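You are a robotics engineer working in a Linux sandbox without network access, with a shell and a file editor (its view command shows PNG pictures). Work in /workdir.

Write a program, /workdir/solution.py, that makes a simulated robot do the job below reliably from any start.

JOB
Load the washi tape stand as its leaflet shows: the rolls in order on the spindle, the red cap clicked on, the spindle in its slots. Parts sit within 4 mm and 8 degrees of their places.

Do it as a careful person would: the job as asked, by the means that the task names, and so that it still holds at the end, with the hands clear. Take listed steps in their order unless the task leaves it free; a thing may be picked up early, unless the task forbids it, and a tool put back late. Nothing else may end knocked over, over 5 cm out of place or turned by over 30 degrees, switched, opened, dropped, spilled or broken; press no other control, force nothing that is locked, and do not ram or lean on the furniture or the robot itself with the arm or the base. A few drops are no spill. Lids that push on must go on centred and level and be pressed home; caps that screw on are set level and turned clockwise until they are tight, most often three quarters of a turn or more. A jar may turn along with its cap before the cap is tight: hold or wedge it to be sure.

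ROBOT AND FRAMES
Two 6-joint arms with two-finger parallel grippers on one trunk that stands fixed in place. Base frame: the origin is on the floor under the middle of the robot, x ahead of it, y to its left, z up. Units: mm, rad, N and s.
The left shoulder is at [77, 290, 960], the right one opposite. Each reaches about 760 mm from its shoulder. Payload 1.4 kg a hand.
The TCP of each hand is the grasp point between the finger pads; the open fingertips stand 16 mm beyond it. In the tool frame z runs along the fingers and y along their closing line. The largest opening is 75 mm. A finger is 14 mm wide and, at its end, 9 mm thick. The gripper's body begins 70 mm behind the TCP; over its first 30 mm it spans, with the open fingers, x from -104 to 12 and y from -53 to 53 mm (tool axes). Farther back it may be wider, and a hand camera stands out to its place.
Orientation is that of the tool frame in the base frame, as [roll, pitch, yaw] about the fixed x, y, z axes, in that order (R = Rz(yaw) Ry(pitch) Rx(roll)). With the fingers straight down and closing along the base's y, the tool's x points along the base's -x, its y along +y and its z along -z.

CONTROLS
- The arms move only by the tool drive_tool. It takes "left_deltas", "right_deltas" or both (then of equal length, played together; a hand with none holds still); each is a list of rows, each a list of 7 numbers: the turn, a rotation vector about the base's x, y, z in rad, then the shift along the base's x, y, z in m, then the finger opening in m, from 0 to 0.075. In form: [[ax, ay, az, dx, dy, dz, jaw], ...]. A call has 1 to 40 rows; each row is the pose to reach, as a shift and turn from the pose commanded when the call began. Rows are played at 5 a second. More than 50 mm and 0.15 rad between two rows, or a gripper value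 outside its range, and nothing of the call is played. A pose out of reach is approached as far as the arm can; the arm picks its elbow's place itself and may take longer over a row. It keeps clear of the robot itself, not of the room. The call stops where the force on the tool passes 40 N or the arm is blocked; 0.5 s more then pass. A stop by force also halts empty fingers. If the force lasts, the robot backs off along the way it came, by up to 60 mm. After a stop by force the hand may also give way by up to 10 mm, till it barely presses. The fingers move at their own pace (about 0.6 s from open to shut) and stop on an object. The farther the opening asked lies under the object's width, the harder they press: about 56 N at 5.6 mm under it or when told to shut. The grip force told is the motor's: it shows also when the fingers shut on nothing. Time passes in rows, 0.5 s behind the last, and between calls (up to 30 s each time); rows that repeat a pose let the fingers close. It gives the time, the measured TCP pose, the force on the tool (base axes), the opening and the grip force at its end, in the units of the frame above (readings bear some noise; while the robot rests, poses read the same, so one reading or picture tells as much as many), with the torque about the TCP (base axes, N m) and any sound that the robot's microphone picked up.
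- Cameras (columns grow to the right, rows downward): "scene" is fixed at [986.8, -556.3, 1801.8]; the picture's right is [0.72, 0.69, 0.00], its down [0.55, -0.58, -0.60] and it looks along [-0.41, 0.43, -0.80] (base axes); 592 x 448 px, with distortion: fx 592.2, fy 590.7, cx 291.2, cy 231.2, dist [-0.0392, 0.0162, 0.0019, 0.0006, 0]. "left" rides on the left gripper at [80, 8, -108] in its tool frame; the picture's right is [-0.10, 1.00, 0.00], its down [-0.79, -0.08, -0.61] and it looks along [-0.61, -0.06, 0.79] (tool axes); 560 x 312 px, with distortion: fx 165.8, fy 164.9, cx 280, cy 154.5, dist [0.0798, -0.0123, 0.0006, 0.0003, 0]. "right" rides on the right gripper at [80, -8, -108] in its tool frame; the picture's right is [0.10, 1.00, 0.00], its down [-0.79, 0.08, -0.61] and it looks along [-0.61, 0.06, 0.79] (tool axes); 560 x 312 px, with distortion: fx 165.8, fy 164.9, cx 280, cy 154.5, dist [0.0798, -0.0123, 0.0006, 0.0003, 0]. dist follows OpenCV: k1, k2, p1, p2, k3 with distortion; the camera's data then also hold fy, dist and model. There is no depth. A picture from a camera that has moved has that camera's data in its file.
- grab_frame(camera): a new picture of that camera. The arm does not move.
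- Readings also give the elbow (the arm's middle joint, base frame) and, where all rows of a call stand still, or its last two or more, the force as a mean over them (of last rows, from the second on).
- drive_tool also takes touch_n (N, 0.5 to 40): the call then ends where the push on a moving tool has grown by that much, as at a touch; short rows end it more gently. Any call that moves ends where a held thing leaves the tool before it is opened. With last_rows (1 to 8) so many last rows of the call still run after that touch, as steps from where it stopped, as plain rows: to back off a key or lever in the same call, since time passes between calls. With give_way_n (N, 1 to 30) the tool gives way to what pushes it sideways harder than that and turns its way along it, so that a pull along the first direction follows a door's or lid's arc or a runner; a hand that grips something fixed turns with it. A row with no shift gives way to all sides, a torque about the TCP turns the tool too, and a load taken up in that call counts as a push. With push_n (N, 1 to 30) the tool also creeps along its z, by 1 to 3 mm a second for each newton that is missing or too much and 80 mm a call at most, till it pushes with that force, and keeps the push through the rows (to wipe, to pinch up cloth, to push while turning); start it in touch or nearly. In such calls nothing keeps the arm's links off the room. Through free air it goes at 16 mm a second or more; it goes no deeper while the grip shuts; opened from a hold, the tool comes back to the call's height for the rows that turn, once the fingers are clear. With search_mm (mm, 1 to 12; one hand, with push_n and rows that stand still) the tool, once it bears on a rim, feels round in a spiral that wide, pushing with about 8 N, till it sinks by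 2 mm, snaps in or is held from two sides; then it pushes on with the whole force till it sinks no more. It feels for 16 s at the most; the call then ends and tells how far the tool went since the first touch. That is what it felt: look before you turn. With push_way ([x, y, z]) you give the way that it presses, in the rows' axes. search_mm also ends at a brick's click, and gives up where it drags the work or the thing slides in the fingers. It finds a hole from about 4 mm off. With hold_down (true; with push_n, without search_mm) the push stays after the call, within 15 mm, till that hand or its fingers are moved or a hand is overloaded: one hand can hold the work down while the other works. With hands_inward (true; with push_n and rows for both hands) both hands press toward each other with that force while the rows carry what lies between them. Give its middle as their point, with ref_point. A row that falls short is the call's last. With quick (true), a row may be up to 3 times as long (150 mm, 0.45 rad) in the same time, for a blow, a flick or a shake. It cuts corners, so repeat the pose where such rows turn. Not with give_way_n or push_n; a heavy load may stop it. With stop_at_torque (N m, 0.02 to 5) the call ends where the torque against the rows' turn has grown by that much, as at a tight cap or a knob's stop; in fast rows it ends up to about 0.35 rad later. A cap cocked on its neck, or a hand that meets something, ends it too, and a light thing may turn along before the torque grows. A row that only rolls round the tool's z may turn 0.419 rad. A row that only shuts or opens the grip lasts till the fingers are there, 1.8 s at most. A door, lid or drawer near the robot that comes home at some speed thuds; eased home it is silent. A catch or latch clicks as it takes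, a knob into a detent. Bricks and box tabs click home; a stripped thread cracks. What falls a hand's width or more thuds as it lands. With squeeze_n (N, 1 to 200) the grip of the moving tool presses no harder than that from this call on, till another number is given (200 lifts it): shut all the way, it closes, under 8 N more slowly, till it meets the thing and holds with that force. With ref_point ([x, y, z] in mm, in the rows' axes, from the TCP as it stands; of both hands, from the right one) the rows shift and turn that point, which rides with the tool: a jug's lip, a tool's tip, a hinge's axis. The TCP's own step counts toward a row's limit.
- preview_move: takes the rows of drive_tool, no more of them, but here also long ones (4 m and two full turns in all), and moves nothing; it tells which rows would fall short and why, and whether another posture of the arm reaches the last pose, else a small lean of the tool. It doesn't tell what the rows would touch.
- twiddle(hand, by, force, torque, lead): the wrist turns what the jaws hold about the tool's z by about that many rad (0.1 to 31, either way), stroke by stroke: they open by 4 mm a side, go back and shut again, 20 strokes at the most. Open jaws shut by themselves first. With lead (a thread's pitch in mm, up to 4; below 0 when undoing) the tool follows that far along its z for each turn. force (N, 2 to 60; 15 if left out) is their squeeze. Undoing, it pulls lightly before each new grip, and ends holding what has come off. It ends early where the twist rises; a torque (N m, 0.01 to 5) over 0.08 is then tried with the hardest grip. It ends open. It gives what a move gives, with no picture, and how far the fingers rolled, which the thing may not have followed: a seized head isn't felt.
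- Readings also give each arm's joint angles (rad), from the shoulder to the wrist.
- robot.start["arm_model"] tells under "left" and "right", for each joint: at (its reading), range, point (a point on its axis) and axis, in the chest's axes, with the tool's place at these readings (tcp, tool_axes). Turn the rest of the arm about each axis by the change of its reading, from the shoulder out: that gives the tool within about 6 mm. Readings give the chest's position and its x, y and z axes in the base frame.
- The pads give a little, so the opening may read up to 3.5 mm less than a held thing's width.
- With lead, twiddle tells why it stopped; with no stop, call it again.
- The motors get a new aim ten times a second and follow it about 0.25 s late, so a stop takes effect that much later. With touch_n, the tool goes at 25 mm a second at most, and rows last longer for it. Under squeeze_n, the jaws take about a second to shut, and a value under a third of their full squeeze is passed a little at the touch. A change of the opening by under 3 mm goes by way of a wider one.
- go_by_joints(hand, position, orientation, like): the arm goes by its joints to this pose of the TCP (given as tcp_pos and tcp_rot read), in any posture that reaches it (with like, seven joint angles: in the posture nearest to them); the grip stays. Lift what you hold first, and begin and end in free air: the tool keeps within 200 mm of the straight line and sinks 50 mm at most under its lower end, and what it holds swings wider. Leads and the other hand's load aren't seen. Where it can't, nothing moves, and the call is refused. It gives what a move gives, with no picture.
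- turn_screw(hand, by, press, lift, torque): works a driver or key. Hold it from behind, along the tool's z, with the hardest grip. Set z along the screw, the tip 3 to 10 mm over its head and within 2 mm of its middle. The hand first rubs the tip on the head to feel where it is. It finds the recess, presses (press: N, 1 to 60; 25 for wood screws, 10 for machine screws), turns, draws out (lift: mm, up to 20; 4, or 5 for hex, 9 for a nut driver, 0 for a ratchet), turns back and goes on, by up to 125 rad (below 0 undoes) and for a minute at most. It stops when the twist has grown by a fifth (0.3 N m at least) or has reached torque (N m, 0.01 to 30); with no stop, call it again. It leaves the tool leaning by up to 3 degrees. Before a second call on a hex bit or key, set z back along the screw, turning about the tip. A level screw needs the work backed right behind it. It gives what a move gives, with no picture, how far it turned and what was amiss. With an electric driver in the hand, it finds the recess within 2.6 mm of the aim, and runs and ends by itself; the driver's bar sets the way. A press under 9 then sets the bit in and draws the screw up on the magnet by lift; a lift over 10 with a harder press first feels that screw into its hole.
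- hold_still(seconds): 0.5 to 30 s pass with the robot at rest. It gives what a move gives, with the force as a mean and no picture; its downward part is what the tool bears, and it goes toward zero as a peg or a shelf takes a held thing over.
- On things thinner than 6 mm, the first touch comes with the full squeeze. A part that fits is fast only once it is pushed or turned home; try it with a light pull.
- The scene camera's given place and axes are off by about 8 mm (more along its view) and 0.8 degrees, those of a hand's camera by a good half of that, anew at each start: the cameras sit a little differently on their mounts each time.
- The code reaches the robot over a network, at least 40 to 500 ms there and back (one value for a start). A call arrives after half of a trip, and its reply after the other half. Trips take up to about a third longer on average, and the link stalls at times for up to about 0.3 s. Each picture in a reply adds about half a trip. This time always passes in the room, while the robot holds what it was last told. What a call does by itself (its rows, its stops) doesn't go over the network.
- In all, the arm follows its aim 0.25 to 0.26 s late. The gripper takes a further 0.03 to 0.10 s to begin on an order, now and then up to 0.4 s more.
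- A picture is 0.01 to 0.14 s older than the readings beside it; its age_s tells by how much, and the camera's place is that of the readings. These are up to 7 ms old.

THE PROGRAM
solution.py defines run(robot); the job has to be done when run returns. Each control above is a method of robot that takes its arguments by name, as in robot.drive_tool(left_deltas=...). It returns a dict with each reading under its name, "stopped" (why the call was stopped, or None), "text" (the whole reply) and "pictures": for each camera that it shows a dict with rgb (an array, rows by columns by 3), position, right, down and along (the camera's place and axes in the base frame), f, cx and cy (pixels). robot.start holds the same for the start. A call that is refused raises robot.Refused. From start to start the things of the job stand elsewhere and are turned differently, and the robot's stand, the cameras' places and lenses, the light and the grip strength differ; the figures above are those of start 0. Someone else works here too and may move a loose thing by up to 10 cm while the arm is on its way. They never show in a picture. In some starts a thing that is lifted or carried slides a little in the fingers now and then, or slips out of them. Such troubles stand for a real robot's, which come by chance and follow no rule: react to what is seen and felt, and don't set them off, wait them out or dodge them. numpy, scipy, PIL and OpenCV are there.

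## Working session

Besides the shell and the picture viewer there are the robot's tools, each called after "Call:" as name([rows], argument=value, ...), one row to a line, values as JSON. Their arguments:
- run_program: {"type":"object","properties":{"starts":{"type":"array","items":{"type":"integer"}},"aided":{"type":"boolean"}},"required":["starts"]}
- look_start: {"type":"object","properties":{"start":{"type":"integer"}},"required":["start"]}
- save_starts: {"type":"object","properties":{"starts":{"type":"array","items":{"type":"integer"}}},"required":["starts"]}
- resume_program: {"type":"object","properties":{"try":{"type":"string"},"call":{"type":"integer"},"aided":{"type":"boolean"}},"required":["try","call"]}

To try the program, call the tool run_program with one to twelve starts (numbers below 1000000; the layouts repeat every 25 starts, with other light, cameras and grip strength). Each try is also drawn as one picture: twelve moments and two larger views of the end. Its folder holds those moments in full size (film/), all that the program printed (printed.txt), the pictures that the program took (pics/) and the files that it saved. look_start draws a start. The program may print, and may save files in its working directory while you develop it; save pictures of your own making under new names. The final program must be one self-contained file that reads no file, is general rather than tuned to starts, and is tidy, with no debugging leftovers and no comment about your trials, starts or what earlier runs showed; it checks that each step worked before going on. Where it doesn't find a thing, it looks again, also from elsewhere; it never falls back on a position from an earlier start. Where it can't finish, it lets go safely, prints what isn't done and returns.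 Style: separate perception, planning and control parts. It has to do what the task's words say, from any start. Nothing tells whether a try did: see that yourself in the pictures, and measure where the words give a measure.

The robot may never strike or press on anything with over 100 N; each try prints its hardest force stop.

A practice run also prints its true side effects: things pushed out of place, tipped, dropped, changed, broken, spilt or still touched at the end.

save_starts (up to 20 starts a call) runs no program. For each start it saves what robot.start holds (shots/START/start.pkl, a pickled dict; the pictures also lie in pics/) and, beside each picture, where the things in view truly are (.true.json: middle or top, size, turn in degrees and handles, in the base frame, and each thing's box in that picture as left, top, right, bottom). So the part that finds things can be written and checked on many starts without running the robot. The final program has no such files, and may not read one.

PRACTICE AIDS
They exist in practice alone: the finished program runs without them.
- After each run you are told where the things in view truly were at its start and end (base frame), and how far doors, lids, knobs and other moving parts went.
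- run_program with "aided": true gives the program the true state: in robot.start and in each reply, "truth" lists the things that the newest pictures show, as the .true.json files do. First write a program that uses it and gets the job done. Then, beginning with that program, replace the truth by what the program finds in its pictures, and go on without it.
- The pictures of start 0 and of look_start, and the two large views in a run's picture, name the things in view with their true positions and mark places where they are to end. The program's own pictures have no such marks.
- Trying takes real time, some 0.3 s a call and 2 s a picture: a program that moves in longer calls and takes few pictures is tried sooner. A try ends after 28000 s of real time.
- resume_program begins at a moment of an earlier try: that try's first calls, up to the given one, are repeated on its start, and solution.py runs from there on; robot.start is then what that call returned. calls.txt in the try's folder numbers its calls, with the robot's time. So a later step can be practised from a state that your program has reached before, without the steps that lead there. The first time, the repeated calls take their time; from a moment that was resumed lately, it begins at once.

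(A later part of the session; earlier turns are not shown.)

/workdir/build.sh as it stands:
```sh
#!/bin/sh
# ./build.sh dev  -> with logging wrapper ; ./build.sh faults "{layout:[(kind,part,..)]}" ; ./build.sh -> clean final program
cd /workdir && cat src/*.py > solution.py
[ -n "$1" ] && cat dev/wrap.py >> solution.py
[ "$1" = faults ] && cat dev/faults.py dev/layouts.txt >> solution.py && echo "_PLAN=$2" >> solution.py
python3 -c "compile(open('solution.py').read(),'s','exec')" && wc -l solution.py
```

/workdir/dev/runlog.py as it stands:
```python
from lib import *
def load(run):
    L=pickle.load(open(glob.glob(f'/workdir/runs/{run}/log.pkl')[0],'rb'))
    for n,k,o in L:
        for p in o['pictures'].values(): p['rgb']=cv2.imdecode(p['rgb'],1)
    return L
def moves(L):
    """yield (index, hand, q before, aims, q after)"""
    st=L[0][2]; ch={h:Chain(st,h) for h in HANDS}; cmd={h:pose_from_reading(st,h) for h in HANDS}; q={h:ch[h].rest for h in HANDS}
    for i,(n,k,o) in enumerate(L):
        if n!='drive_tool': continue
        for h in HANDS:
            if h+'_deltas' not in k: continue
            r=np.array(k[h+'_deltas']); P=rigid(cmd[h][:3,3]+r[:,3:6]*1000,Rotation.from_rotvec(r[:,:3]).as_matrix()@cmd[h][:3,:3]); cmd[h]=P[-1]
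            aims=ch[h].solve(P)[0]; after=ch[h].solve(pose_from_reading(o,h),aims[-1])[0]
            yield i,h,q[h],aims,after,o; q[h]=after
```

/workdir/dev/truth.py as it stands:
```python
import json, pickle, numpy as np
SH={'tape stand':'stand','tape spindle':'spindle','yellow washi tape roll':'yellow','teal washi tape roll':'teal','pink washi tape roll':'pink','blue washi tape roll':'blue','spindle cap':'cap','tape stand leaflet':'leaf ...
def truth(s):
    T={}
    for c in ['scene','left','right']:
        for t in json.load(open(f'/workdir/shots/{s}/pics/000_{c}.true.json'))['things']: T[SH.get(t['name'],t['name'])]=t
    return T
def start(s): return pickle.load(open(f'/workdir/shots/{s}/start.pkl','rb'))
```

```bash
cd /workdir && cat src/50_control.py; cat src/10_models.py
```

```text
# ======================================================================================
# Control
# ======================================================================================

class Setback(Exception):
    """A step did not go as planned."""

    gravity = 1


class Impasse(Setback):
    """No way was found to go on."""

    gravity = 8


class Stuck(Setback):
    """An arm did not get to a tool pose."""

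    def __init__(self, hand, why):
        super().__init__(f"the {hand} arm did not get there: {why}")


class Arm:
    """Moves one arm. Its joints are soft and stick, so each aim leads its goal by the lag
    that friction and load cause, and that lag is learnt as the arm moves."""

    STIFFNESS = np.array([80, 80, 80, 10, 10, 10]) * 1000.0
    FRICTION = np.array([0.008, 0.025, 0.016, 0.021, 0.015, 0.014])
    SAG = np.array([0.0, -0.003, -0.004, 0.0, 0.0, 0.0])
    RUN_UP = np.array([0.016, 0.025, 0.025, 0.025, 0.025, 0.025])

    def __init__(self, robot, hand, tracker):
        self.robot, self.hand, self.tracker, self.chain = robot, hand, tracker, tracker.chains[hand]
        self.command, self.command_known = pose_from_reading(robot.start, hand), True
        self.jaw = FULL_OPENING
        self.friction, self.sag = self.FRICTION, self.SAG
        self.weight = 0.0
        self.sounds = ""

    @property
    def joints(self):
        return self.tracker.joints[self.hand]

    @property
    def opening(self):
        return self.tracker.openings[self.hand]

    def tool(self):
        return self.tracker.pose(self.hand)

    def _note(self, reply):
        self.sounds += str(reply.get("heard", ""))
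        self.tracker.take_readings(reply)

    def _send(self, poses):
        """Play tool poses as rows."""
        for first in range(0, len(poses), 40):
            part = poses[first:first + 40]
            rows = np.column_stack([rotvec_of(part[:, :3, :3] @ self.command[:3, :3].T),
                                    (part[:, :3, 3] - self.command[:3, 3]) / 1000,
                                    np.full(len(part), self.jaw / 1000)])
            try:
                reply = self.robot.drive_tool(**{self.hand + "_deltas": rows.tolist()})
            except self.robot.Refused as refusal:
                raise Stuck(self.hand, refusal) from refusal
            self._note(reply)
            self.command = part[-1]
            short = next((key for key in reply if "out of reach" in key), None)
            trouble = reply["stopped"] or short
            if trouble:
                self.command, self.command_known = pose_from_reading(reply, self.hand), False
                raise Stuck(self.hand, trouble)

    def _play(self, aims):
        """Play joint aims, split where they lie too far apart for one row."""
        aims = np.clip(aims, self.chain.low + 0.005, self.chain.high - 0.005)
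        poses, last = [], self.command
        for pose in self.chain.tool(aims):
            twist = twist_between(last, pose)
            count = int(max(np.linalg.norm(twist[:3]) / 48, np.linalg.norm(twist[3:]) / 0.145)) + 1
            poses += [nudge(last, twist * (i + 1) / count) for i in range(count)]
            last = pose
        self._send(np.array(poses))

    def _bearing(self, path, push=0.0):
        """The aims that hold these postures against the load's weight and push down so hard."""
        lever = self.chain.tool_and_jacobian(path)[1][..., 2, :]
        return path + self.sag + lever * (self.weight - push) / self.STIFFNESS

    def _friction_at(self, joints):
        """The lag that friction causes. The shoulder's grows as the arm reaches out."""
        return self.friction * (1 + 0.27 * (1.6 - joints[..., 2:3]) * (0, 1, 0, 0, 0, 0))

    def _follow(self, path, push=0.0):
        """Run through postures (as read) and come to rest on the last."""
        steps = np.diff(np.vstack([self.joints, path]), axis=0)
        moving = np.abs(steps).sum(axis=0) > 0.003
        aims = self._bearing(path, push)
        led = aims + np.sign(steps) * moving * self._friction_at(path)
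        self._play(np.vstack([led, led[-1], aims[-1]]))

    def _learn(self, goal, directions):
        miss = np.clip(goal - self.joints, -0.02, 0.02)
        self.sag = np.clip(self.sag + 0.2 * miss * np.abs(directions), -0.04, 0.04)
        self.friction = np.clip(self.friction + 0.15 * miss * directions,
                                0.3 * self.FRICTION, 2.5 * self.FRICTION)

    def _posture_for(self, tool, exact=True):
        joints, reached = self.chain.solve(tool, self.tracker.true_joints(self.hand))
        if exact and not np.all(reached):
            raise Stuck(self.hand, "it is out of reach")
        return joints - self.tracker.errors[self.hand]

    def travel(self, corners):
        """Go through free air by way of these true postures, easing in and out of each leg.
        The heavier the load, the slower."""
        path = []
        corners = corners - self.tracker.errors[self.hand]
        for a, b in zip(corners, corners[1:]):
            twist = twist_between(*self.chain.tool(np.array([a, b])))
            rows = max(np.linalg.norm(twist[:3]) / 26, np.abs(b - a).max() / 0.09)
            count = 2 + int(rows * (1 + self.weight))
            shares = np.arange(1, count + 1) / count
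            path.append(a + np.outer((shares + (1 - np.cos(np.pi * shares)) / 2) / 2, b - a))
        self._follow(np.vstack(path))

    def glide(self, tool, step=6.0, exact=True, push=0.0):
        """Take the tool straight to a pose, so many mm a row, bearing down with this force."""
        start = self.tool()
        twist = twist_between(start, tool)
        count = 1 + int(max(np.linalg.norm(twist[:3]), 150 * np.linalg.norm(twist[3:])) / step)
        poses = np.array([nudge(start, twist * (i + 1) / count) for i in range(count)])
        self._follow(self._posture_for(poses, exact), push)

    def descend(self, tool):
        """Glide down through free air, and learn from how that ends."""
        goal = self._posture_for(tool)
        way = goal - self.joints
        self.glide(tool)
        self._learn(goal, np.sign(way) * (np.abs(way) > 0.01))

    def rise(self, height, step=12.0):
        """Go straight up, or as nearly so as the arm can."""
        aim = shifted(self.tool(), height * UP)
        level = aim[2, 3]
        for _ in range(3):
            self.glide(aim, step, exact=False)
            missing = level - self.tool()[2, 3]
            if missing < 4:
                break
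            aim = shifted(aim, missing * UP)

    def settle(self, tool, tolerance=0.8):
        """Come to rest on a pose exactly, with a run-up in the way the joints will go on down."""
        goal = self._posture_for(tool)
        onward = np.linalg.solve(self.chain.tool_and_jacobian(goal)[1], np.r_[-UP, 0, 0, 0])
        directions = np.where(onward < -1e-4, -1, 1)
        for _ in range(3):
            friction = self._friction_at(goal)
            leads = [-friction - self.RUN_UP] * 2 + [
                friction - share * self.RUN_UP for share in (1, 0.5, 0, 0)] + [0]
            self._play(np.array([self._bearing(goal) + directions * lead for lead in leads]))
            self._learn(goal, directions)
            if np.linalg.norm(self.tool()[:3, 3] - tool[:3, 3]) < tolerance:
                break

    def press(self, tool, force):
        """Push straight down with this force where the tool is to be at this pose."""
        goal = self._posture_for(tool)
        self._play(np.array([self._bearing(goal, share * force)
                             for share in (0.7, 0.8, 0.9, 1, 1)]))

    def set_jaw(self, opening):
        self.jaw = float(np.clip(opening, 0, FULL_OPENING))
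        self._send(np.array([self.command] * 2))

    def pause(self, seconds):
        self._note(self.robot.hold_still(seconds=seconds))

    def anchor(self):
        """After a stop the commanded pose is uncertain: give it anew, in free air."""
        if not self.command_known:
            pose = self.chain.tool(self.joints)
            try:
                self._note(self.robot.go_by_joints(
                    hand=self.hand, position=pose[:3, 3].tolist(),
                    orientation=Rotation.from_matrix(pose[:3, :3]).as_euler("xyz").tolist()))
            except self.robot.Refused:
                return
            self.command, self.command_known = pose, True


# ======================================================================================
# Models: the kit and the robot
# ======================================================================================

LEAFLET_ORDER = ("yellow", "teal", "pink", "blue")
STACK = (*LEAFLET_ORDER, "cap")
ROLL_RADIUS = {"yellow": 23.75, "teal": 25.75, "pink": 22.85, "blue": 24.9}
ROLL_HEIGHT = {"yellow": 14.8, "teal": 24.8, "pink": 14.8, "blue": 19.7}
CORE_RADIUS = 17.15
JOURNAL_RADIUS, FLANGE_RADIUS, PEG_RADIUS = 14.0, 20.0, 6.8
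FLANGE_TOP, BARREL_TOP, PEG_TOP = 17.0, 94.5, 107.0
CAP_FLANGE, CAP_HEIGHT = 4.0, 18.0
BETWEEN_FLANGES = 55.7
END_PLAY = 2.6
SLOT_RADIUS, SLOT_CENTRE, STAND_TOP = 15.0, 46.0, 61.8


def stand_shape():
    """A base and two slotted uprights; the slots' axis is the x axis."""
    length, width, base = 57.6, 39.9, 14.0
    rim = np.array([(length, width), (-length, width), (-length, -width), (length, -width)])
    pieces = [(Convex(box_corners((-length, length), (-width, width), (0, base))), None)]
    lines = [closed(np.column_stack([rim, np.full(4, z)])) for z in (0, base)]
    lines += [np.array([(x, y, 0), (x, y, base)]) for x, y in rim]
    slot = [(SLOT_RADIUS * np.cos(a), SLOT_CENTRE - SLOT_RADIUS * np.sin(a))
            for a in np.linspace(0, np.pi, 13)]
    horn = [(32, base), (24, STAND_TOP), (19, STAND_TOP), (SLOT_RADIUS, 57)]
    face = horn + slot + [(-y, z) for y, z in horn[::-1]]
    notch = slot + [(y, STAND_TOP + 1) for y in (-SLOT_RADIUS, SLOT_RADIUS)]

    def slab(profile, xs):
        return np.array([(x, y, z) for x in xs for y, z in profile], float)

    for side in (-1, 1):
        xs = (45.0 * side, 54.7 * side)
        pieces.append((Convex(slab(face, xs)), Convex(slab(notch, (44 * side, 56 * side)))))
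        lines += [slab(face, [x]) for x in xs] + [slab([face[i]], xs) for i in (1, -2)]
    return Shape(pieces, lines)


SHAPES = {
    "stand": stand_shape(),
    "spindle": turned_shape([(JOURNAL_RADIUS, 0, 14, 0), (FLANGE_RADIUS, 14, FLANGE_TOP, 0),
                             (JOURNAL_RADIUS, FLANGE_TOP, BARREL_TOP, 2),
                             (PEG_RADIUS, BARREL_TOP, PEG_TOP, 1.7)]),
    "cap": turned_shape([(FLANGE_RADIUS, 0, CAP_FLANGE, 0),
                         (JOURNAL_RADIUS, CAP_FLANGE, CAP_HEIGHT, 0)]),
    **{name: turned_shape([(ROLL_RADIUS[name], 0, ROLL_HEIGHT[name], 0)], bore=CORE_RADIUS)
       for name in LEAFLET_ORDER},
}


def seat_height(name):
    """Where a part's underside belongs on the spindle."""
    if name == "cap":
        return BARREL_TOP
    return FLANGE_TOP + sum(ROLL_HEIGHT[n] + 0.2 for n in LEAFLET_ORDER[:LEAFLET_ORDER.index(name)])


def on_side(height, sag):
    return rigid(height * UP, turn((np.pi / 2 + sag * DEG) * Y))


def upside_down(name):
    """The pose of a roll or the cap that is turned over where it stands."""
    return rigid(2 * SHAPES[name].middle[2] * UP, turn(np.pi * X))


# The two ways round that the spindle can lie in the stand.
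SLOT_POSES = [rigid(rotation=turn(heading * UP))
              @ shifted(on_side(SLOT_CENTRE - SLOT_RADIUS + JOURNAL_RADIUS, 0),
                        -BETWEEN_FLANGES * X)
              for heading in (0, np.pi)]

# How each part can rest on the table, the usual way first, and at how many headings to try it.
RESTS = {
    "stand": [(np.eye(4), np.arange(0, 180, 20))],
    "spindle": [(np.eye(4), [0]), (on_side(21.3, 4.5), np.arange(0, 360, 20))],
    "cap": [(np.eye(4), [0]), (upside_down("cap"), [0]),
            (on_side(19.7, 23), np.arange(0, 360, 30))],
    **{name: [(np.eye(4), [0]), (on_side(ROLL_RADIUS[name], 0), np.arange(0, 180, 20))]
       for name in LEAFLET_ORDER},
}

HANDS = ("left", "right")
FULL_OPENING = 75.0
PAD = np.array([1.0, 0.0, 10.0])
FINGERTIP = np.array([0.0, 0.0, 16.0])
FINGER_SECTIONS = np.array([
    # z, x from, x to, y inside, y outside
    [16, -5.1, 5.3, 0.0, 2.5],
    [9, -11.0, 6.4, -0.2, 3.1],
    [0, -18.8, 6.2, -0.1, 4.7],
    [-15, -32.4, 7.4, 0.8, 6.8],
    [-35, -50.1, 7.1, 2.0, 15.6],
    [-52, -72.2, 7.5, 3.6, 22.2],
])


def other_hand(hand):
    return HANDS[1 - HANDS.index(hand)]


def finger_sections(side, opening):
    return [box_corners((x0, x1), side * (opening / 2 + np.array([y0, y1])), (z,))
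            for z, x0, x1, y0, y1 in FINGER_SECTIONS]


def finger_shape(side, opening):
    sections = finger_sections(side, opening)
    pieces = [(Convex(np.vstack(pair)), None) for pair in zip(sections, sections[1:])]
    ridges = [np.array([section[i] for section in sections[:5]]) for i in range(4)]
    return Shape(pieces, ridges + [closed(sections[0][[0, 1, 3, 2]])])


def finger_bulk(side, opening):
    """What a finger can touch with: its blade, its tip and its carriage."""
    sections = finger_sections(side, opening)
    ys = side * (opening / 2 + np.array([0, 9, 22]))
    return [np.vstack(sections[:4] + [box_corners((-7, 7), ys[:2], (16, -15))]),
            np.vstack(sections[3:]), box_corners((-92, 8), ys[::2], (-54, -68))]


PALM = box_corners((-104, 12), (-53, 53), (-64, -100))
WRIST = np.vstack([ring(36, z, 10) for z in (-100, -200)]) + (-44, 0, 0)
CAMERA_HOUSING = box_corners((-13, 13), (-13, 13), (-24, 1))
CAMERA_ROD = box_corners((-10, 80), (-12, 12), (-112, -130))
LINK_RADIUS = 48.0


def limb(a, b, radius):
    """Corners of a prism round a link from a to b."""
    along = unit(b - a)
    rim = ring(radius, 0, 6) @ swing(UP, along).T
    return np.vstack([rim + a - 0.7 * radius * along, rim + b + 0.7 * radius * along])


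def pose_from_reading(reply, hand):
    rotation = Rotation.from_euler("xyz", reply[hand + "_tcp_rot"]).as_matrix()
    return rigid(reply[hand + "_tcp_pos"], rotation)


class Chain:
    """The kinematics of one arm, from the robot's arm model. Works on stacks of postures.

    The elbow is kept bent: near the straight arm the tool can't be steered finely."""

    LEAST_ELBOW_BEND = 0.46

    def __init__(self, start, hand):
        model = start["arm_model"][hand]
        chest = rigid(start["chest position"], np.array(start["chest axes"]).T)
        limits = np.array(model["range"])
        moving = limits[:, 1] > limits[:, 0]
        self.hand, self.moving = hand, moving
        self.low, self.high = limits[moving].T
        self.low[2] = self.LEAST_ELBOW_BEND
        self.rest = np.array(model["at"])[moving]
        self.points = carry(chest, np.array(model["point"])[moving])
        self.axes = unit(np.array(model["axis"])[moving] @ chest[:3, :3].T)
        axes = Rotation.from_matrix(np.array(model["tool_axes"]).T).as_matrix()
        self.rest_tool = chest @ rigid(model["tcp"], axes)
        self.base = self.points[0]

    def layout(self, joints):
        """The tool's pose, and a point on each joint's axis with that axis."""
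        change = np.asarray(joints) - self.rest
        motion = np.tile(np.eye(4), change.shape[:-1] + (1, 1))
        points, axes = [], []
        for i, (point, axis) in enumerate(zip(self.points, self.axes)):
            points.append(carry(motion, point))
            axes.append(motion[..., :3, :3] @ axis)
            rotation = turns(axis, change[..., i])
            motion = motion @ rigid(point - rotation @ point, rotation)
        return motion @ self.rest_tool, np.stack(points, axis=-2), np.stack(axes, axis=-2)

    def tool(self, joints):
        return self.layout(joints)[0]

    def tool_and_jacobian(self, joints):
        """The tool's pose, and its shift and turn in base axes for each joint's turn."""
        tool, points, axes = self.layout(joints)
        shifts = np.cross(axes, tool[..., None, :3, 3] - points)
        return tool, np.concatenate([shifts, axes], axis=-1).swapaxes(-1, -2)

    def read(self, reply):
        """The posture that the readings of a reply tell."""
        angles = np.array(reply[self.hand + "_joint angles"])[self.moving]
        return self.solve(pose_from_reading(reply, self.hand), angles)[0]

    def facing(self, positions):
        """An elbow-up posture, hand down, that faces each position."""
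        sight, rest = positions - self.base, self.points[3] - self.base
        heading = np.arctan2(sight[..., 1], sight[..., 0]) - np.arctan2(rest[1], rest[0])
        joints = np.tile([0, 0.6, 1.5, 0.6, np.pi / 2, 0], heading.shape + (1,))
        joints[..., 0] = self.rest[0] + heading * self.axes[0, 2]
        return joints

    def solve(self, poses, seed=None, margin=0.0):
        """The postures that come nearest to these poses, and whether they reach them."""
        if seed is None:
            seed = self.facing(poses[..., :3, 3] - 150 * poses[..., :3, 2])
        joints = np.array(np.broadcast_to(seed, poses.shape[:-2] + (6,)))
        scale = np.array([1, 1, 1, 200, 200, 200])
        for _ in range(24):
            tool, jacobian = self.tool_and_jacobian(joints)
            twist = rotvec_of(poses[..., :3, :3] @ tool[..., :3, :3].swapaxes(-1, -2))
            miss = np.concatenate([poses[..., :3, 3] - tool[..., :3, 3], twist], axis=-1) * scale
            size = np.linalg.norm(miss, axis=-1)
            if size.max() < 0.005:
                break
            jacobian = jacobian * scale[:, None]
            across = jacobian.swapaxes(-1, -2)
            damping = (1 + 20 * size)[..., None, None] * np.eye(6)
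            step = np.linalg.solve(across @ jacobian + damping, across @ miss[..., None])[..., 0]
            step /= np.maximum(1, np.abs(step).max(axis=-1, keepdims=True) / 0.5)
            joints = np.clip(joints + step, self.low + margin, self.high - margin)
        return joints, size < 0.2
```

```bash
cd /workdir && cp -r src src_bak10 && ./build.sh dev && cat dev/faults.py && cat dev/wrap.py
```

```text
2488 solution.py

# ---- FAULT INJECTION (dev only). _PLAN: spindle xy of the layout -> list of faults
def _layout(robot):
    c=[t for t in robot.start['truth'] if t['name']=='tape spindle'][0]['centre']
    return min(_LAYOUTS,key=lambda k:np.hypot(_LAYOUTS[k][0]-c[0],_LAYOUTS[k][1]-c[1]))
_TODO=[]
_travel0=Arm.travel
def _travel(arm,corners):
    load=arm.tracker.load(arm.hand)
    if _TODO and _TODO[0][0]=='drop' and _TODO[0][1]==load:
        _,_,share=_TODO.pop(0); x=share*(len(corners)-1); i=min(int(x),len(corners)-2)
        _travel0(arm,np.vstack([corners[:i+1],corners[i]+(x-i)*(corners[i+1]-corners[i])]))
        _t('FAULT drop',load,arm.tracker.pose(load)[:3,3].round())
        arm.set_jaw(arm.opening+12); arm.set_jaw(0)
        raise Stuck(arm.hand,'injected drop')
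    _travel0(arm,corners)
Arm.travel=_travel
_pick0=Handler.pick
def _pick(job,name,move):
    P=job.planner
    if _TODO and _TODO[0][0]=='knock' and _TODO[0][1]==name:
        _TODO.pop(0); sp=job.tracker.pose('spindle')[:3,3]; d=unit((np.array([470,0,0])-sp)*(1,1,0)); o=P.obstacles(); best=(np.inf,)
        for hand in HANDS:
            for tilt in (20,35,50):
                tools=rigid(sp-40*d+108*UP)@SPINS@rigid(rotation=turn(-tilt*DEG*Y)@DOWN)
                c=P.rate(hand,tools,np.full(36,50),[0],o,o)+P.rate(hand,shifted(tools,75*d),np.full(36,50),[0],[],[])
                if c.min()<best[0]: best=(c.min(),hand,tools[c.argmin()])
        _,hand,tool=best; arm=job.arms[hand]; job.park(other_hand(hand)); arm.jaw=0
        job.go(hand,shifted(tool,40*UP)); arm.glide(tool); arm.glide(shifted(tool,75*d),6); arm.rise(50); arm.set_jaw(75)
        _t('FAULT knock'); raise Setback('injected knock')
    _pick0(job,name,move)
    if _TODO and _TODO[0][0]=='turn' and _TODO[0][1]==name:
        _,_,angle,heading=_TODO.pop(0); arm=job.arms[move.hand]; tr=job.tracker
        held=tr.pose(name,arm.hand); o=P.obstacles()
        def options():
            for an in (angle,angle-15,angle-30,angle-45):
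              for up in (0,20,45):
                for spot in P.spots(name)[:2]:
                  for hd in heading+np.array([0,40,-40,80,-80,120,-120,160,-160]):
                    goal=rigid(spot[:3,3]+UP*(SHAPES[name].radius+5+up),turn(hd*DEG*UP)@turn(an*DEG*Y))
                    tools=goal@rigid(-SHAPES[name].middle)@SPINS@inverse(held)
                    c=P.rate(arm.hand,tools,np.full(36,25),[70],o,o)
                    if c.min()<4: yield tools[c.argmin()],(an,up,hd,c.min())
        tool,info=next(options(),(None,None))
        if tool is None: return _t('FAULT turn impossible')
        job.go(arm.hand,shifted(tool,30*UP)); arm.glide(tool)
        _t('FAULT turn',name,info); arm.set_jaw(arm.opening+14); arm.rise(60); arm.set_jaw(0)
        raise Stuck(arm.hand,'injected drop')
Handler.pick=_pick
_run1=run
def run(robot):
    _TODO.extend(_PLAN.get(_layout(robot),[])); _run1(robot)


# ---- DEV WRAPPER (not part of the final program)
import pickle as _pk, time as _tm, traceback as _tb
np.set_printoptions(suppress=True, linewidth=200, precision=1)
_SH={'tape stand':'stand','tape spindle':'spindle','yellow washi tape roll':'yellow','teal washi tape roll':'teal','pink washi tape roll':'pink','blue washi tape roll':'blue','spindle cap':'cap'}
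_LOG=[]; _TR=[]; _G={}
def _t(*a): _TR.append(f"[{len(_LOG)-1}] "+' '.join(str(x) for x in a))
def _pack(o):
    o=dict(o); o['pictures']={c:{**p,'rgb':cv2.imencode('.png',np.asarray(p['rgb']))[1]} for c,p in (o.get('pictures') or {}).items()}; return o
class _Robot:
    def __init__(s,r): s.r=r; s.start=r.start; s.Refused=r.Refused; _LOG.append(('start',{},_pack(r.start)))
    def __getattr__(s,n):
        def f(**k):
            o=getattr(s.r,n)(**k); _LOG.append((n,k,_pack(o))); _G['last']=o
            if 'left_force' in o: _G['arm']=o
            odd={a:b for a,b in o.items() if not(a.startswith(('left_','right_','chest','left joints','right joints')) or a in('t','text','pictures','truth','stopped','taken','stops so far') or a.startswith('stopped in'))}
            if odd or o.get('stopped'): _t('   ODD',n,o.get('stopped'),odd)
            return o
        return f
def _wrap(cls,name,before=None,after=None):
    if not hasattr(cls,name): return
    f=getattr(cls,name)
    def g(self,*a,**k):
        if before: before(self,*a,**k)
        r=f(self,*a,**k)
        if after: after(self,r,*a,**k)
        return r
    setattr(cls,name,g)
def _miss(arm,tool):
    now=arm.tool(); return f"miss {now[:3,3]-tool[:3,3]} {np.degrees(rotvec_of(now[:3,:3]@tool[:3,:3].T))} F {_G['arm'].get(arm.hand+'_force')}"
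_ST=[]
def _follow(v,r):
    _ST.append((max(j for j in range(len(_LOG)) if v.source in _LOG[j][2]['pictures']),v.source,v.tracker.snapshot(),dict(v.tracker.joints),dict(v.tracker.openings),set(v.seen)))
    tr=v.tracker; s=' '.join(f"{n[:2]}{m.quality*100:.0f}"+('' if n in v.seen else f'!{m.in_view:.1f}') for n,m in v.matches.items() if m.in_view>.05)
    if not s: return
    T={_SH[t['name']]:t for t in _G.get('last',{}).get('truth',[]) or [] if t['name'] in _SH}
    held=[n for n in tr.parts() if tr.parent[n] in HANDS]
    for n in held:
        b='stand' if n=='spindle' else 'spindle'
        if b not in tr.parts(): continue
        mid=lambda k: carry(tr.pose(k),[0,0,SHAPES[k].middle[2]])
        s+=f" | {n}-{b} {mid(n)-mid(b)} tilt {np.degrees(angle_between(tr.pose(n)[:3,2],UP)):.0f} grip {Grip(tr.pose(tr.holder(n),n),0).tilt:.0f} {tr.pose(n,tr.holder(n))[:3,3].round()}"
        if n in T and b in T: s+=f" TRUE {np.array(T[n]['centre'])-T[b]['centre']} tilt {T[n].get('tilt')}/{T[b].get('tilt')}"
    _t('  look',v.camera[:5],s)
def _state(se,r,*a):
    tr=se.tracker; _t('SURVEY',' '.join(f"{n[:2]}{tuple(int(x) for x in carry(tr.pose(n),SHAPES[n].middle))}"+('' if tr.is_upright(n) else f'/{np.degrees(angle_between(tr.pose(n)[:3,2],UP)):.0f}') for n in tr.parts() if tr.parent[n] is None),'lost',tr.lost or '')
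_wrap(View,'follow_all',after=_follow)
_wrap(View,'_retry',after=lambda v,r,f,*a,**k:_t('  retry',f,sorted(v.seen)))
_wrap(Senses,'survey',after=_state)
_wrap(Senses,'_find',after=lambda se,r,n,v:len(_LOG)>1 and _t('  find',n,r,se.tracker.pose(n)[:3,3].round(),'tilt',round(angle_between(se.tracker.pose(n)[:3,2],UP)/DEG)))
_wrap(Arm,'settle',after=lambda a,r,tool,*x,**k:_t('  settle',_miss(a,tool)))
_wrap(Arm,'glide',after=lambda a,r,tool,*x,**k:_t('  glide',_miss(a,tool)))
_wrap(Arm,'press',after=lambda a,r,tool,f,*x,**k:_t('  press',f,_miss(a,tool),a.sounds))
_wrap(Arm,'travel',after=lambda a,r,c:_t('  travel',a.hand,len(c),a.tool()[:3,3].round(),_miss(a,a.chain.tool(c[-1]))))
_wrap(Arm,'set_jaw',after=lambda a,r,o:_t('  jaw',round(o),a.opening))
_wrap(Planner,'next_move',after=lambda p,m,n,*a,**k:_t('PLAN',n,m.action,f'{m.cost:.1f}',m.hand,m.grip and round(m.grip.tilt),p.tracker.pose(n)[:3,3].round(),'' if m.part is None else m.part[:3,3].round(),'' if m.pull is None else (m.pull.round(),Grip(m.grip.tool,0).tool[2,:3].round(2))))
_wrap(Setback,'__init__',after=lambda s,r,*a:_t('SETBACK',*a))
_real_run=run
def run(robot):
    t0=_tm.time(); c0=_tm.process_time()
    try: _real_run(_Robot(robot))
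    except Exception as e:
        _t(_tb.format_exc()); print('EXC',repr(e),_tb.format_exc()[-300:])
    finally:
        print('calls',len(_LOG),'pics',sum(n=='grab_frame' for n,_,_ in _LOG),'real %.0f cpu %.0f'%(_tm.time()-t0,_tm.process_time()-c0),'t',max(o.get('t',0) for _,_,o in _LOG))
        open('trace.txt','w').write('\n'.join(_TR)+'\n'); _pk.dump(_LOG,open('log.pkl','wb')); _pk.dump([(a,b,(c[0].astype('f4'),*c[1:]),*d) for a,b,c,*d in _ST],open('states.pkl','wb'))
```

Call:
run_program(starts=[224,40077], aided=true)

```text
start 224: the program ran to its end; ended at 375 s after 177 calls; force stops 0; side effects: none; picture: runs/035_start224/film.png
truly, at the start (base frame, mm): tape stand middle [427.0, 168.0, 761.0], turned -156.0 degrees; tape spindle middle [464.0, -16.0, 783.0], turned 95.0 degrees; yellow washi tape roll middle [392.0, -28.0, 737.0], turned -161.0 degrees; teal washi tape roll middle [463.0, -114.0, 742.0], turned -95.0 degrees; pink washi tape roll middle [545.0, -122.0, 737.0], turned -88.0 degrees; blue washi tape roll middle [553.0, 161.0, 740.0], turned 5.0 degrees; spindle cap middle [628.0, -83.0, 739.0], turned -124.0 degrees; yellow pen cup middle [420.0, -632.0, 774.0], turned -98.0 degrees; carousel foot middle [480.0, -510.0, 805.0], turned -90.0 degrees; bearing ring middle [400.0, -375.0, 734.0], turned -90.0 degrees; carousel knob middle [405.0, -295.0, 743.0], turned -90.0 degrees; blue pen cup middle [427.0, -735.0, 762.0], turned 5.0 degrees; teal pen cup middle [589.0, -638.0, 768.0], turned 82.0 degrees; carousel turntable middle [565.0, -315.0, 786.0], turned -70.0 degrees; red pen cup middle [579.0, -732.0, 780.0], turned -80.0 degrees
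truly, at the end (base frame, mm): tape stand middle [427.0, 168.0, 761.0], turned -156.0 degrees; tape spindle middle [430.0, 169.0, 776.0], turned -66.0 degrees; yellow washi tape roll middle [455.0, 181.0, 775.0], turned -66.0 degrees; teal washi tape roll middle [436.0, 172.0, 775.0], turned 115.0 degrees; pink washi tape roll middle [417.0, 163.0, 775.0], turned 114.0 degrees; blue washi tape roll middle [401.0, 156.0, 775.0], turned 114.0 degrees; spindle cap middle [384.0, 148.0, 776.0], turned 114.0 degrees; carousel knob middle [405.0, -295.0, 743.0], turned -90.0 degrees; bearing ring middle [400.0, -375.0, 734.0], turned -90.0 degrees; carousel foot middle [480.0, -510.0, 805.0], turned -90.0 degrees; carousel turntable middle [565.0, -315.0, 786.0], turned -70.0 degrees; yellow pen cup middle [420.0, -632.0, 774.0], turned -98.0 degrees
Done: the rolls and the cap are on the spindle, and it lies in the stand.
calls 178 pics 68 real 561 cpu 100 t 373.7

start 40077: the program ran to its end; ended at 422 s after 203 calls; force stops 0; side effects: none; picture: runs/035_start40077/film.png
truly, at the start (base frame, mm): tape stand middle [363.0, 210.0, 761.0], turned -175.0 degrees; tape spindle middle [559.0, 162.0, 783.0], turned 142.0 degrees; yellow washi tape roll middle [348.0, -184.0, 737.0], turned 150.0 degrees; teal washi tape roll middle [358.0, -55.0, 742.0], turned 25.0 degrees; pink washi tape roll middle [357.0, 48.0, 737.0], turned -42.0 degrees; blue washi tape roll middle [476.0, 48.0, 740.0], turned -165.0 degrees; spindle cap middle [417.0, 124.0, 739.0], turned 156.0 degrees; carousel knob middle [355.0, -245.0, 743.0], turned -90.0 degrees; bearing ring middle [350.0, -325.0, 734.0], turned -90.0 degrees; carousel turntable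 middle [515.0, -265.0, 786.0], turned -70.0 degrees
truly, at the end (base frame, mm): tape stand middle [363.0, 210.0, 761.0], turned -175.0 degrees; tape spindle middle [367.0, 210.0, 776.0], turned 95.0 degrees; yellow washi tape roll middle [395.0, 212.0, 775.0], turned 95.0 degrees; teal washi tape roll middle [374.0, 210.0, 775.0], turned -85.0 degrees; pink washi tape roll middle [353.0, 208.0, 775.0], turned -85.0 degrees; blue washi tape roll middle [336.0, 207.0, 775.0], turned 95.0 degrees; spindle cap middle [317.0, 205.0, 776.0], turned 95.0 degrees; bearing ring middle [350.0, -325.0, 734.0], turned -90.0 degrees; carousel knob middle [355.0, -245.0, 743.0], turned -90.0 degrees; carousel foot middle [430.0, -460.0, 805.0], turned -90.0 degrees; carousel turntable middle [515.0, -265.0, 786.0], turned -70.0 degrees; yellow pen cup middle [370.0, -582.0, 774.0], turned -98.0 degrees
Setback: the pink moved
Done: the rolls and the cap are on the spindle, and it lies in the stand.
calls 204 pics 80 real 626 cpu 99 t 420.7
```

```bash
cd /workdir && tail -n 14 runs/035_start224/trace.txt | cut -c1-220; echo; tail -n 14 runs/035_start40077/trace.txt | cut -c1-220
```

```text
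[162]   settle miss [ 0.3 -0.   0.8] [-0.1  0.2 -0.1] F [-0.3, 0.9, -1.5]
[163]   look left  st92 ca97 te49 bl47 | spindle-stand [ 2.3  1.6 52.9] tilt 90 grip -46 [-29.  -1.  42.] TRUE [ 2.  2. 54.] tilt 92/0
[164]   glide miss [ 1.3 -0.4  0.6] [-0.2 -0.1  0.2] F [0.4, 1.1, -1.5]
[165]   look left  st89 ca96 te44 bl43 | spindle-stand [ 3.6  0.7 28.6] tilt 91 grip -47 [-30.  -2.  41.] TRUE [ 3.  1. 30.] tilt 93/0
[166]   glide miss [ 1.9 -0.7  0.8] [-0.3 -0.4 -0.1] F [-2.2, 0.4, -1.4]
[167]   look left  st74 ca98 te41!0.1 bl52 | spindle-stand [ 4.3 -0.1 14.8] tilt 89 grip -46 [-30.  -3.  42.] TRUE [ 3.  1. 15.] tilt 90/0
[168]   jaw 63 62.9
[169]   glide miss [ 1.5 -0.4  1.5] [-0.2 -0.4 -0.1] F [0.7, -0.1, 0.3]
[170]   look left  st64!0.1 ca98 ye58 te77 pi68 bl63
[173]   look left  st64!0.1 ca97 ye61 te85 pi82 bl74
[173]   look right st57 ca70 bl33!0.4
[174]   travel left 2 [ 238.  315. 1017.] miss [-1.9  0.2  2.5] [ 0.  -0.8  0.3] F [-0.7, -1.4, -0.4]
[177]   look left  st59 sp55!0.1 ca58 ye90 te81 pi75 bl67
[177]   look right st61 ca67 bl25!0.5

[188]   settle miss [ 0.4  0.3 -0. ] [0.  0.  0.1] F [0.3, -0.2, -0.3]
[189]   look left  st92 ca96 te43 bl58 | spindle-stand [ 2.4 -0.  52. ] tilt 90 grip -47 [-34.  -1.  48.]
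[190]   glide miss [ 0.  -0.6  1.1] [ 0.  -0.2 -0.1] F [-0.4, 0.1, -1.4]
[191]   look left  st61 ca92 te40 bl50 | spindle-stand [ 2.1 -0.6 29.5] tilt 90 grip -46 [-34.  -2.  48.]
[192]   glide miss [ 1.2 -0.6  0.9] [-0.3 -0.2  0.3] F [0.9, -0.9, -1.7]
[193]   look left  st56 ca98 te24!0.2 bl61 | spindle-stand [ 3.6  1.2 14.6] tilt 89 grip -45 [-33.  -1.  48.]
[194]   jaw 63 63.2
[195]   glide miss [ 0.7 -0.2  1.6] [-0.2 -0.5 -0.1] F [-0.3, 0.4, -0.3]
[196]   look left  st78 ca97 ye43!0.1 te71 pi60 bl54
[199]   look left  st79 ca97 ye45!0.1 te83 pi80 bl53
[199]   look right st60 ca61 te0!0.3 pi57 bl53
[200]   travel left 2 [ 238.  315. 1017.] miss [-1.7  0.5  1.9] [ 0.1 -0.6  0.1] F [-0.9, 1.0, -0.7]
[203]   look left  st61 sp49!0.1 ca72 ye91 te76 pi76 bl65
[203]   look right st61 ca63 te0!0.3 pi52 bl53
```

View /workdir/runs/035_start40077/film.png

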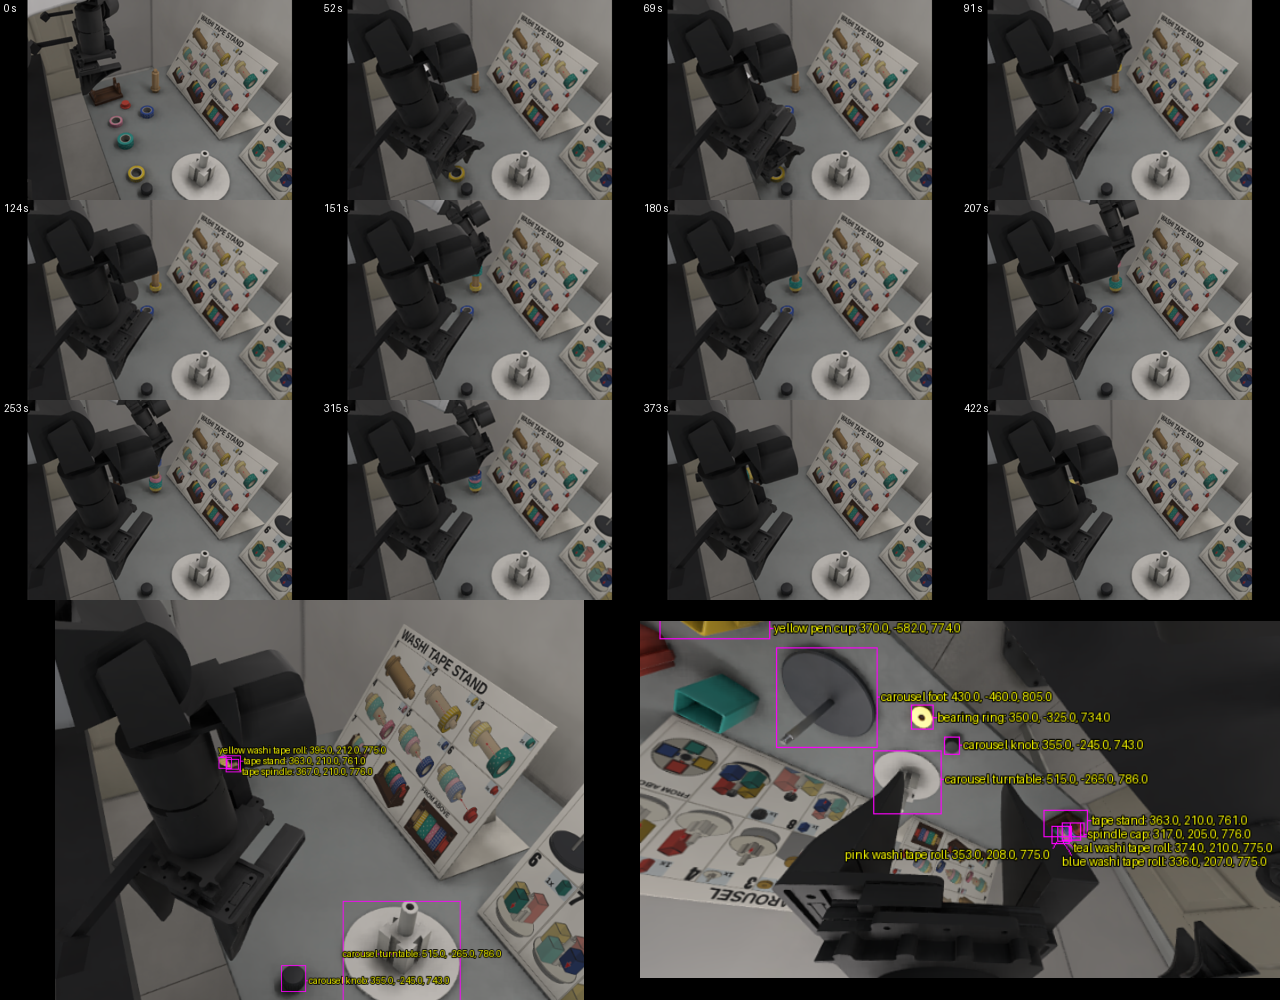

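```bash
cd /workdir && cat dev/states.py dev/lib.py dev/measure.py dev/layouts.txt | cut -c1-260; ls dev
```

```text
from runlog import *
def states(run):
    L=load(run); st=L[0][2]; tr=Tracker(st,{h:Chain(st,h) for h in HANDS})
    for i,src,snap,joints,openings,seen in pickle.load(open((glob.glob(f'/workdir/runs/{run}/states.pkl')+[f'/tmp/states_{run}.pkl'])[0],'rb')):
        tr.restore((snap[0].astype(float),*snap[1:])); tr.joints,tr.openings=joints,openings
        T={SH[t['name']]:t for t in L[i][2].get('truth',[]) if t['name'] in SH}
        yield i,src,tr,L[i][2]['pictures'][src],T,seen
import os
os.environ['OMP_NUM_THREADS']=os.environ['OPENBLAS_NUM_THREADS']='1'
import glob,pickle,sys,time
for _f in sorted(glob.glob('/workdir/src/*.py')): exec(compile(open(_f).read(),_f,'exec'))
from truth import truth,start,SH
np.set_printoptions(suppress=True,linewidth=170,precision=2)
import numpy as np
# stand xy, heading ; spindle, yellow, teal, pink, blue, cap (xy) as reported at the end of each try (z: 776, rolls 775)
E={
200:((509,-90),178,(513,-89),(541,-91),(520,-90),(499,-89),(482,-88),(463,-88)),
201:((477,-5),13,(480,-5),(507,2),(486,-3),(467,-8),(450,-12),(431,-16)),
202:((364,209),-175,(368,210),(395,212),(375,210),(354,209),(336,207),(317,206)),
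203:((525,16),-44,(528,13),(548,-6),(532,8),(517,22),(505,35),(491,48)),
204:((457,90),-15,(461,88),(487,82),(467,87),(447,92),(430,96),(412,101)),
205:((464,260),147,(467,258),(490,243),(472,254),(455,265),(440,275),(424,286)),
206:((474,72),-179,(477,72),(505,73),(485,72),(464,72),(446,71),(427,71)),
207:((473,-34),-90,(473,-37),(473,-65),(473,-44),(473,-23),(473,-6),(472,13)),
208:((422,6),-126,(424,8),(440,31),(428,14),(416,-4),(405,-17),(394,-33)),
209:((517,-63),-119,(518,-60),(532,-36),(522,-55),(512,-73),(503,-88),(493,-104)),
210:((545,152),-43,(547,150),(567,130),(552,145),(537,159),(524,171),(510,184)),
211:((497,20),-127,(495,17),(479,-4),(492,12),(504,28),(514,42),(526,57)),
212:((481,-42),-45,(483,-45),(503,-65),(489,-51),(474,-35),(461,-23),(448,-9)),
213:((308,32),-85,(309,30),(311,2),(310,23),(308,43),(306,61),(305,80)),
214:((505,150),22,(507,151),(532,162),(514,153),(494,146),(478,139),(461,132)),
215:((464,35),110,(465,33),(474,7),(466,27),(460,46),(454,63),(448,81)),
216:((596,31),178,(598,32),(626,31),(605,32),(584,32),(566,33),(547,34)),
217:((376,173),1,(381,172),(409,173),(388,173),(367,172),(349,172),(330,172)),
218:((576,117),-74,(578,113),(586,86),(580,107),(574,126),(569,143),(564,162)),
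219:((353,-72),101,(353,-76),(358,-103),(354,-82),(351,-62),(347,-45),(344,-26)),
220:((574,-120),43,(576,-119),(596,-100),(581,-114),(565,-128),(553,-140),(539,-153)),
221:((543,-34),135,(545,-36),(565,-56),(551,-42),(536,-27),(524,-14),(510,0)),
222:((519,82),49,(520,84),(539,105),(525,89),(511,74),(500,61),(487,46)),
223:((416,-27),130,(418,-30),(436,-52),(422,-36),(409,-19),(397,-7),(385,8))}
def report(E):
    nominal=np.array([3.0,30.6,10.2,-10.2,-28.1,-47.5]); out={}
    for s,(st,h,*p) in E.items():
        a=np.array([np.cos(np.radians(h)),np.sin(np.radians(h))]); d=np.array(p,float)-st
        if d[1]@a<0: a=-a
        out[s]=float(np.linalg.norm([d@a-nominal,d@np.array([-a[1],a[0]]),[0,1,1,1,1,0]],axis=0).max().round(1))
    print('worst part, mm:',out,'max',max(out.values()))
if __name__=='__main__': report(E)
_LAYOUTS={0: (476.0, 54.0), 1: (453.0, 179.0), 2: (559.0, 162.0), 3: (502.0, 186.0), 4: (527.0, -164.0), 5: (495.0, -61.0), 6: (372.0, 4.0), 7: (466.0, 112.0), 8: (340.0, 42.0), 9: (401.0, -2.0), 10: (433.0, 55.0), 11: (507.0, -108.0), 12: (371.0, 80.0), 13: (
a.png
a.txt
b.png
b.txt
calib0.py
calib1.py
calib2.py
calib3.py
calib4.py
calib5.py
coarse.pkl
col.py
edit.py
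err1.py
err2.py
err3.py
exp_base.py
faults.py
fine.pkl
fing0.py
fing1.py
joints.py
kin.py
lagdata.py
layouts.txt
leaf.py
leaf2.py
lib.py
m0.png
m12.png
m18.png
m6.png
measure.py
mont2.py
montage.py
overlay.py
replay.py
runlog.py
shapes_dev.py
show.py
states.py
t1.py
t_basis.py
t_bias.py
t_cap.py
t_case.py
t_drop.py
t_err.py
t_far.py
t_feeds.py
t_gap.py
t_joint.py
t_lag.py
t_lag2.py
t_lag3.py
t_land.py
t_layin.py
t_layin2.py
t_learn.py
t_model.py
t_mount2.py
t_moved.py
t_picks.py
t_plan.py
t_plan2.py
t_probe.py
t_q.py
t_reach.py
t_search.py
t_shift.py
t_stiff.py
t_stock.py
t_survey.py
t_track.py
t_why.py
tr.sh
truth.py
wrap.py
z.png
```

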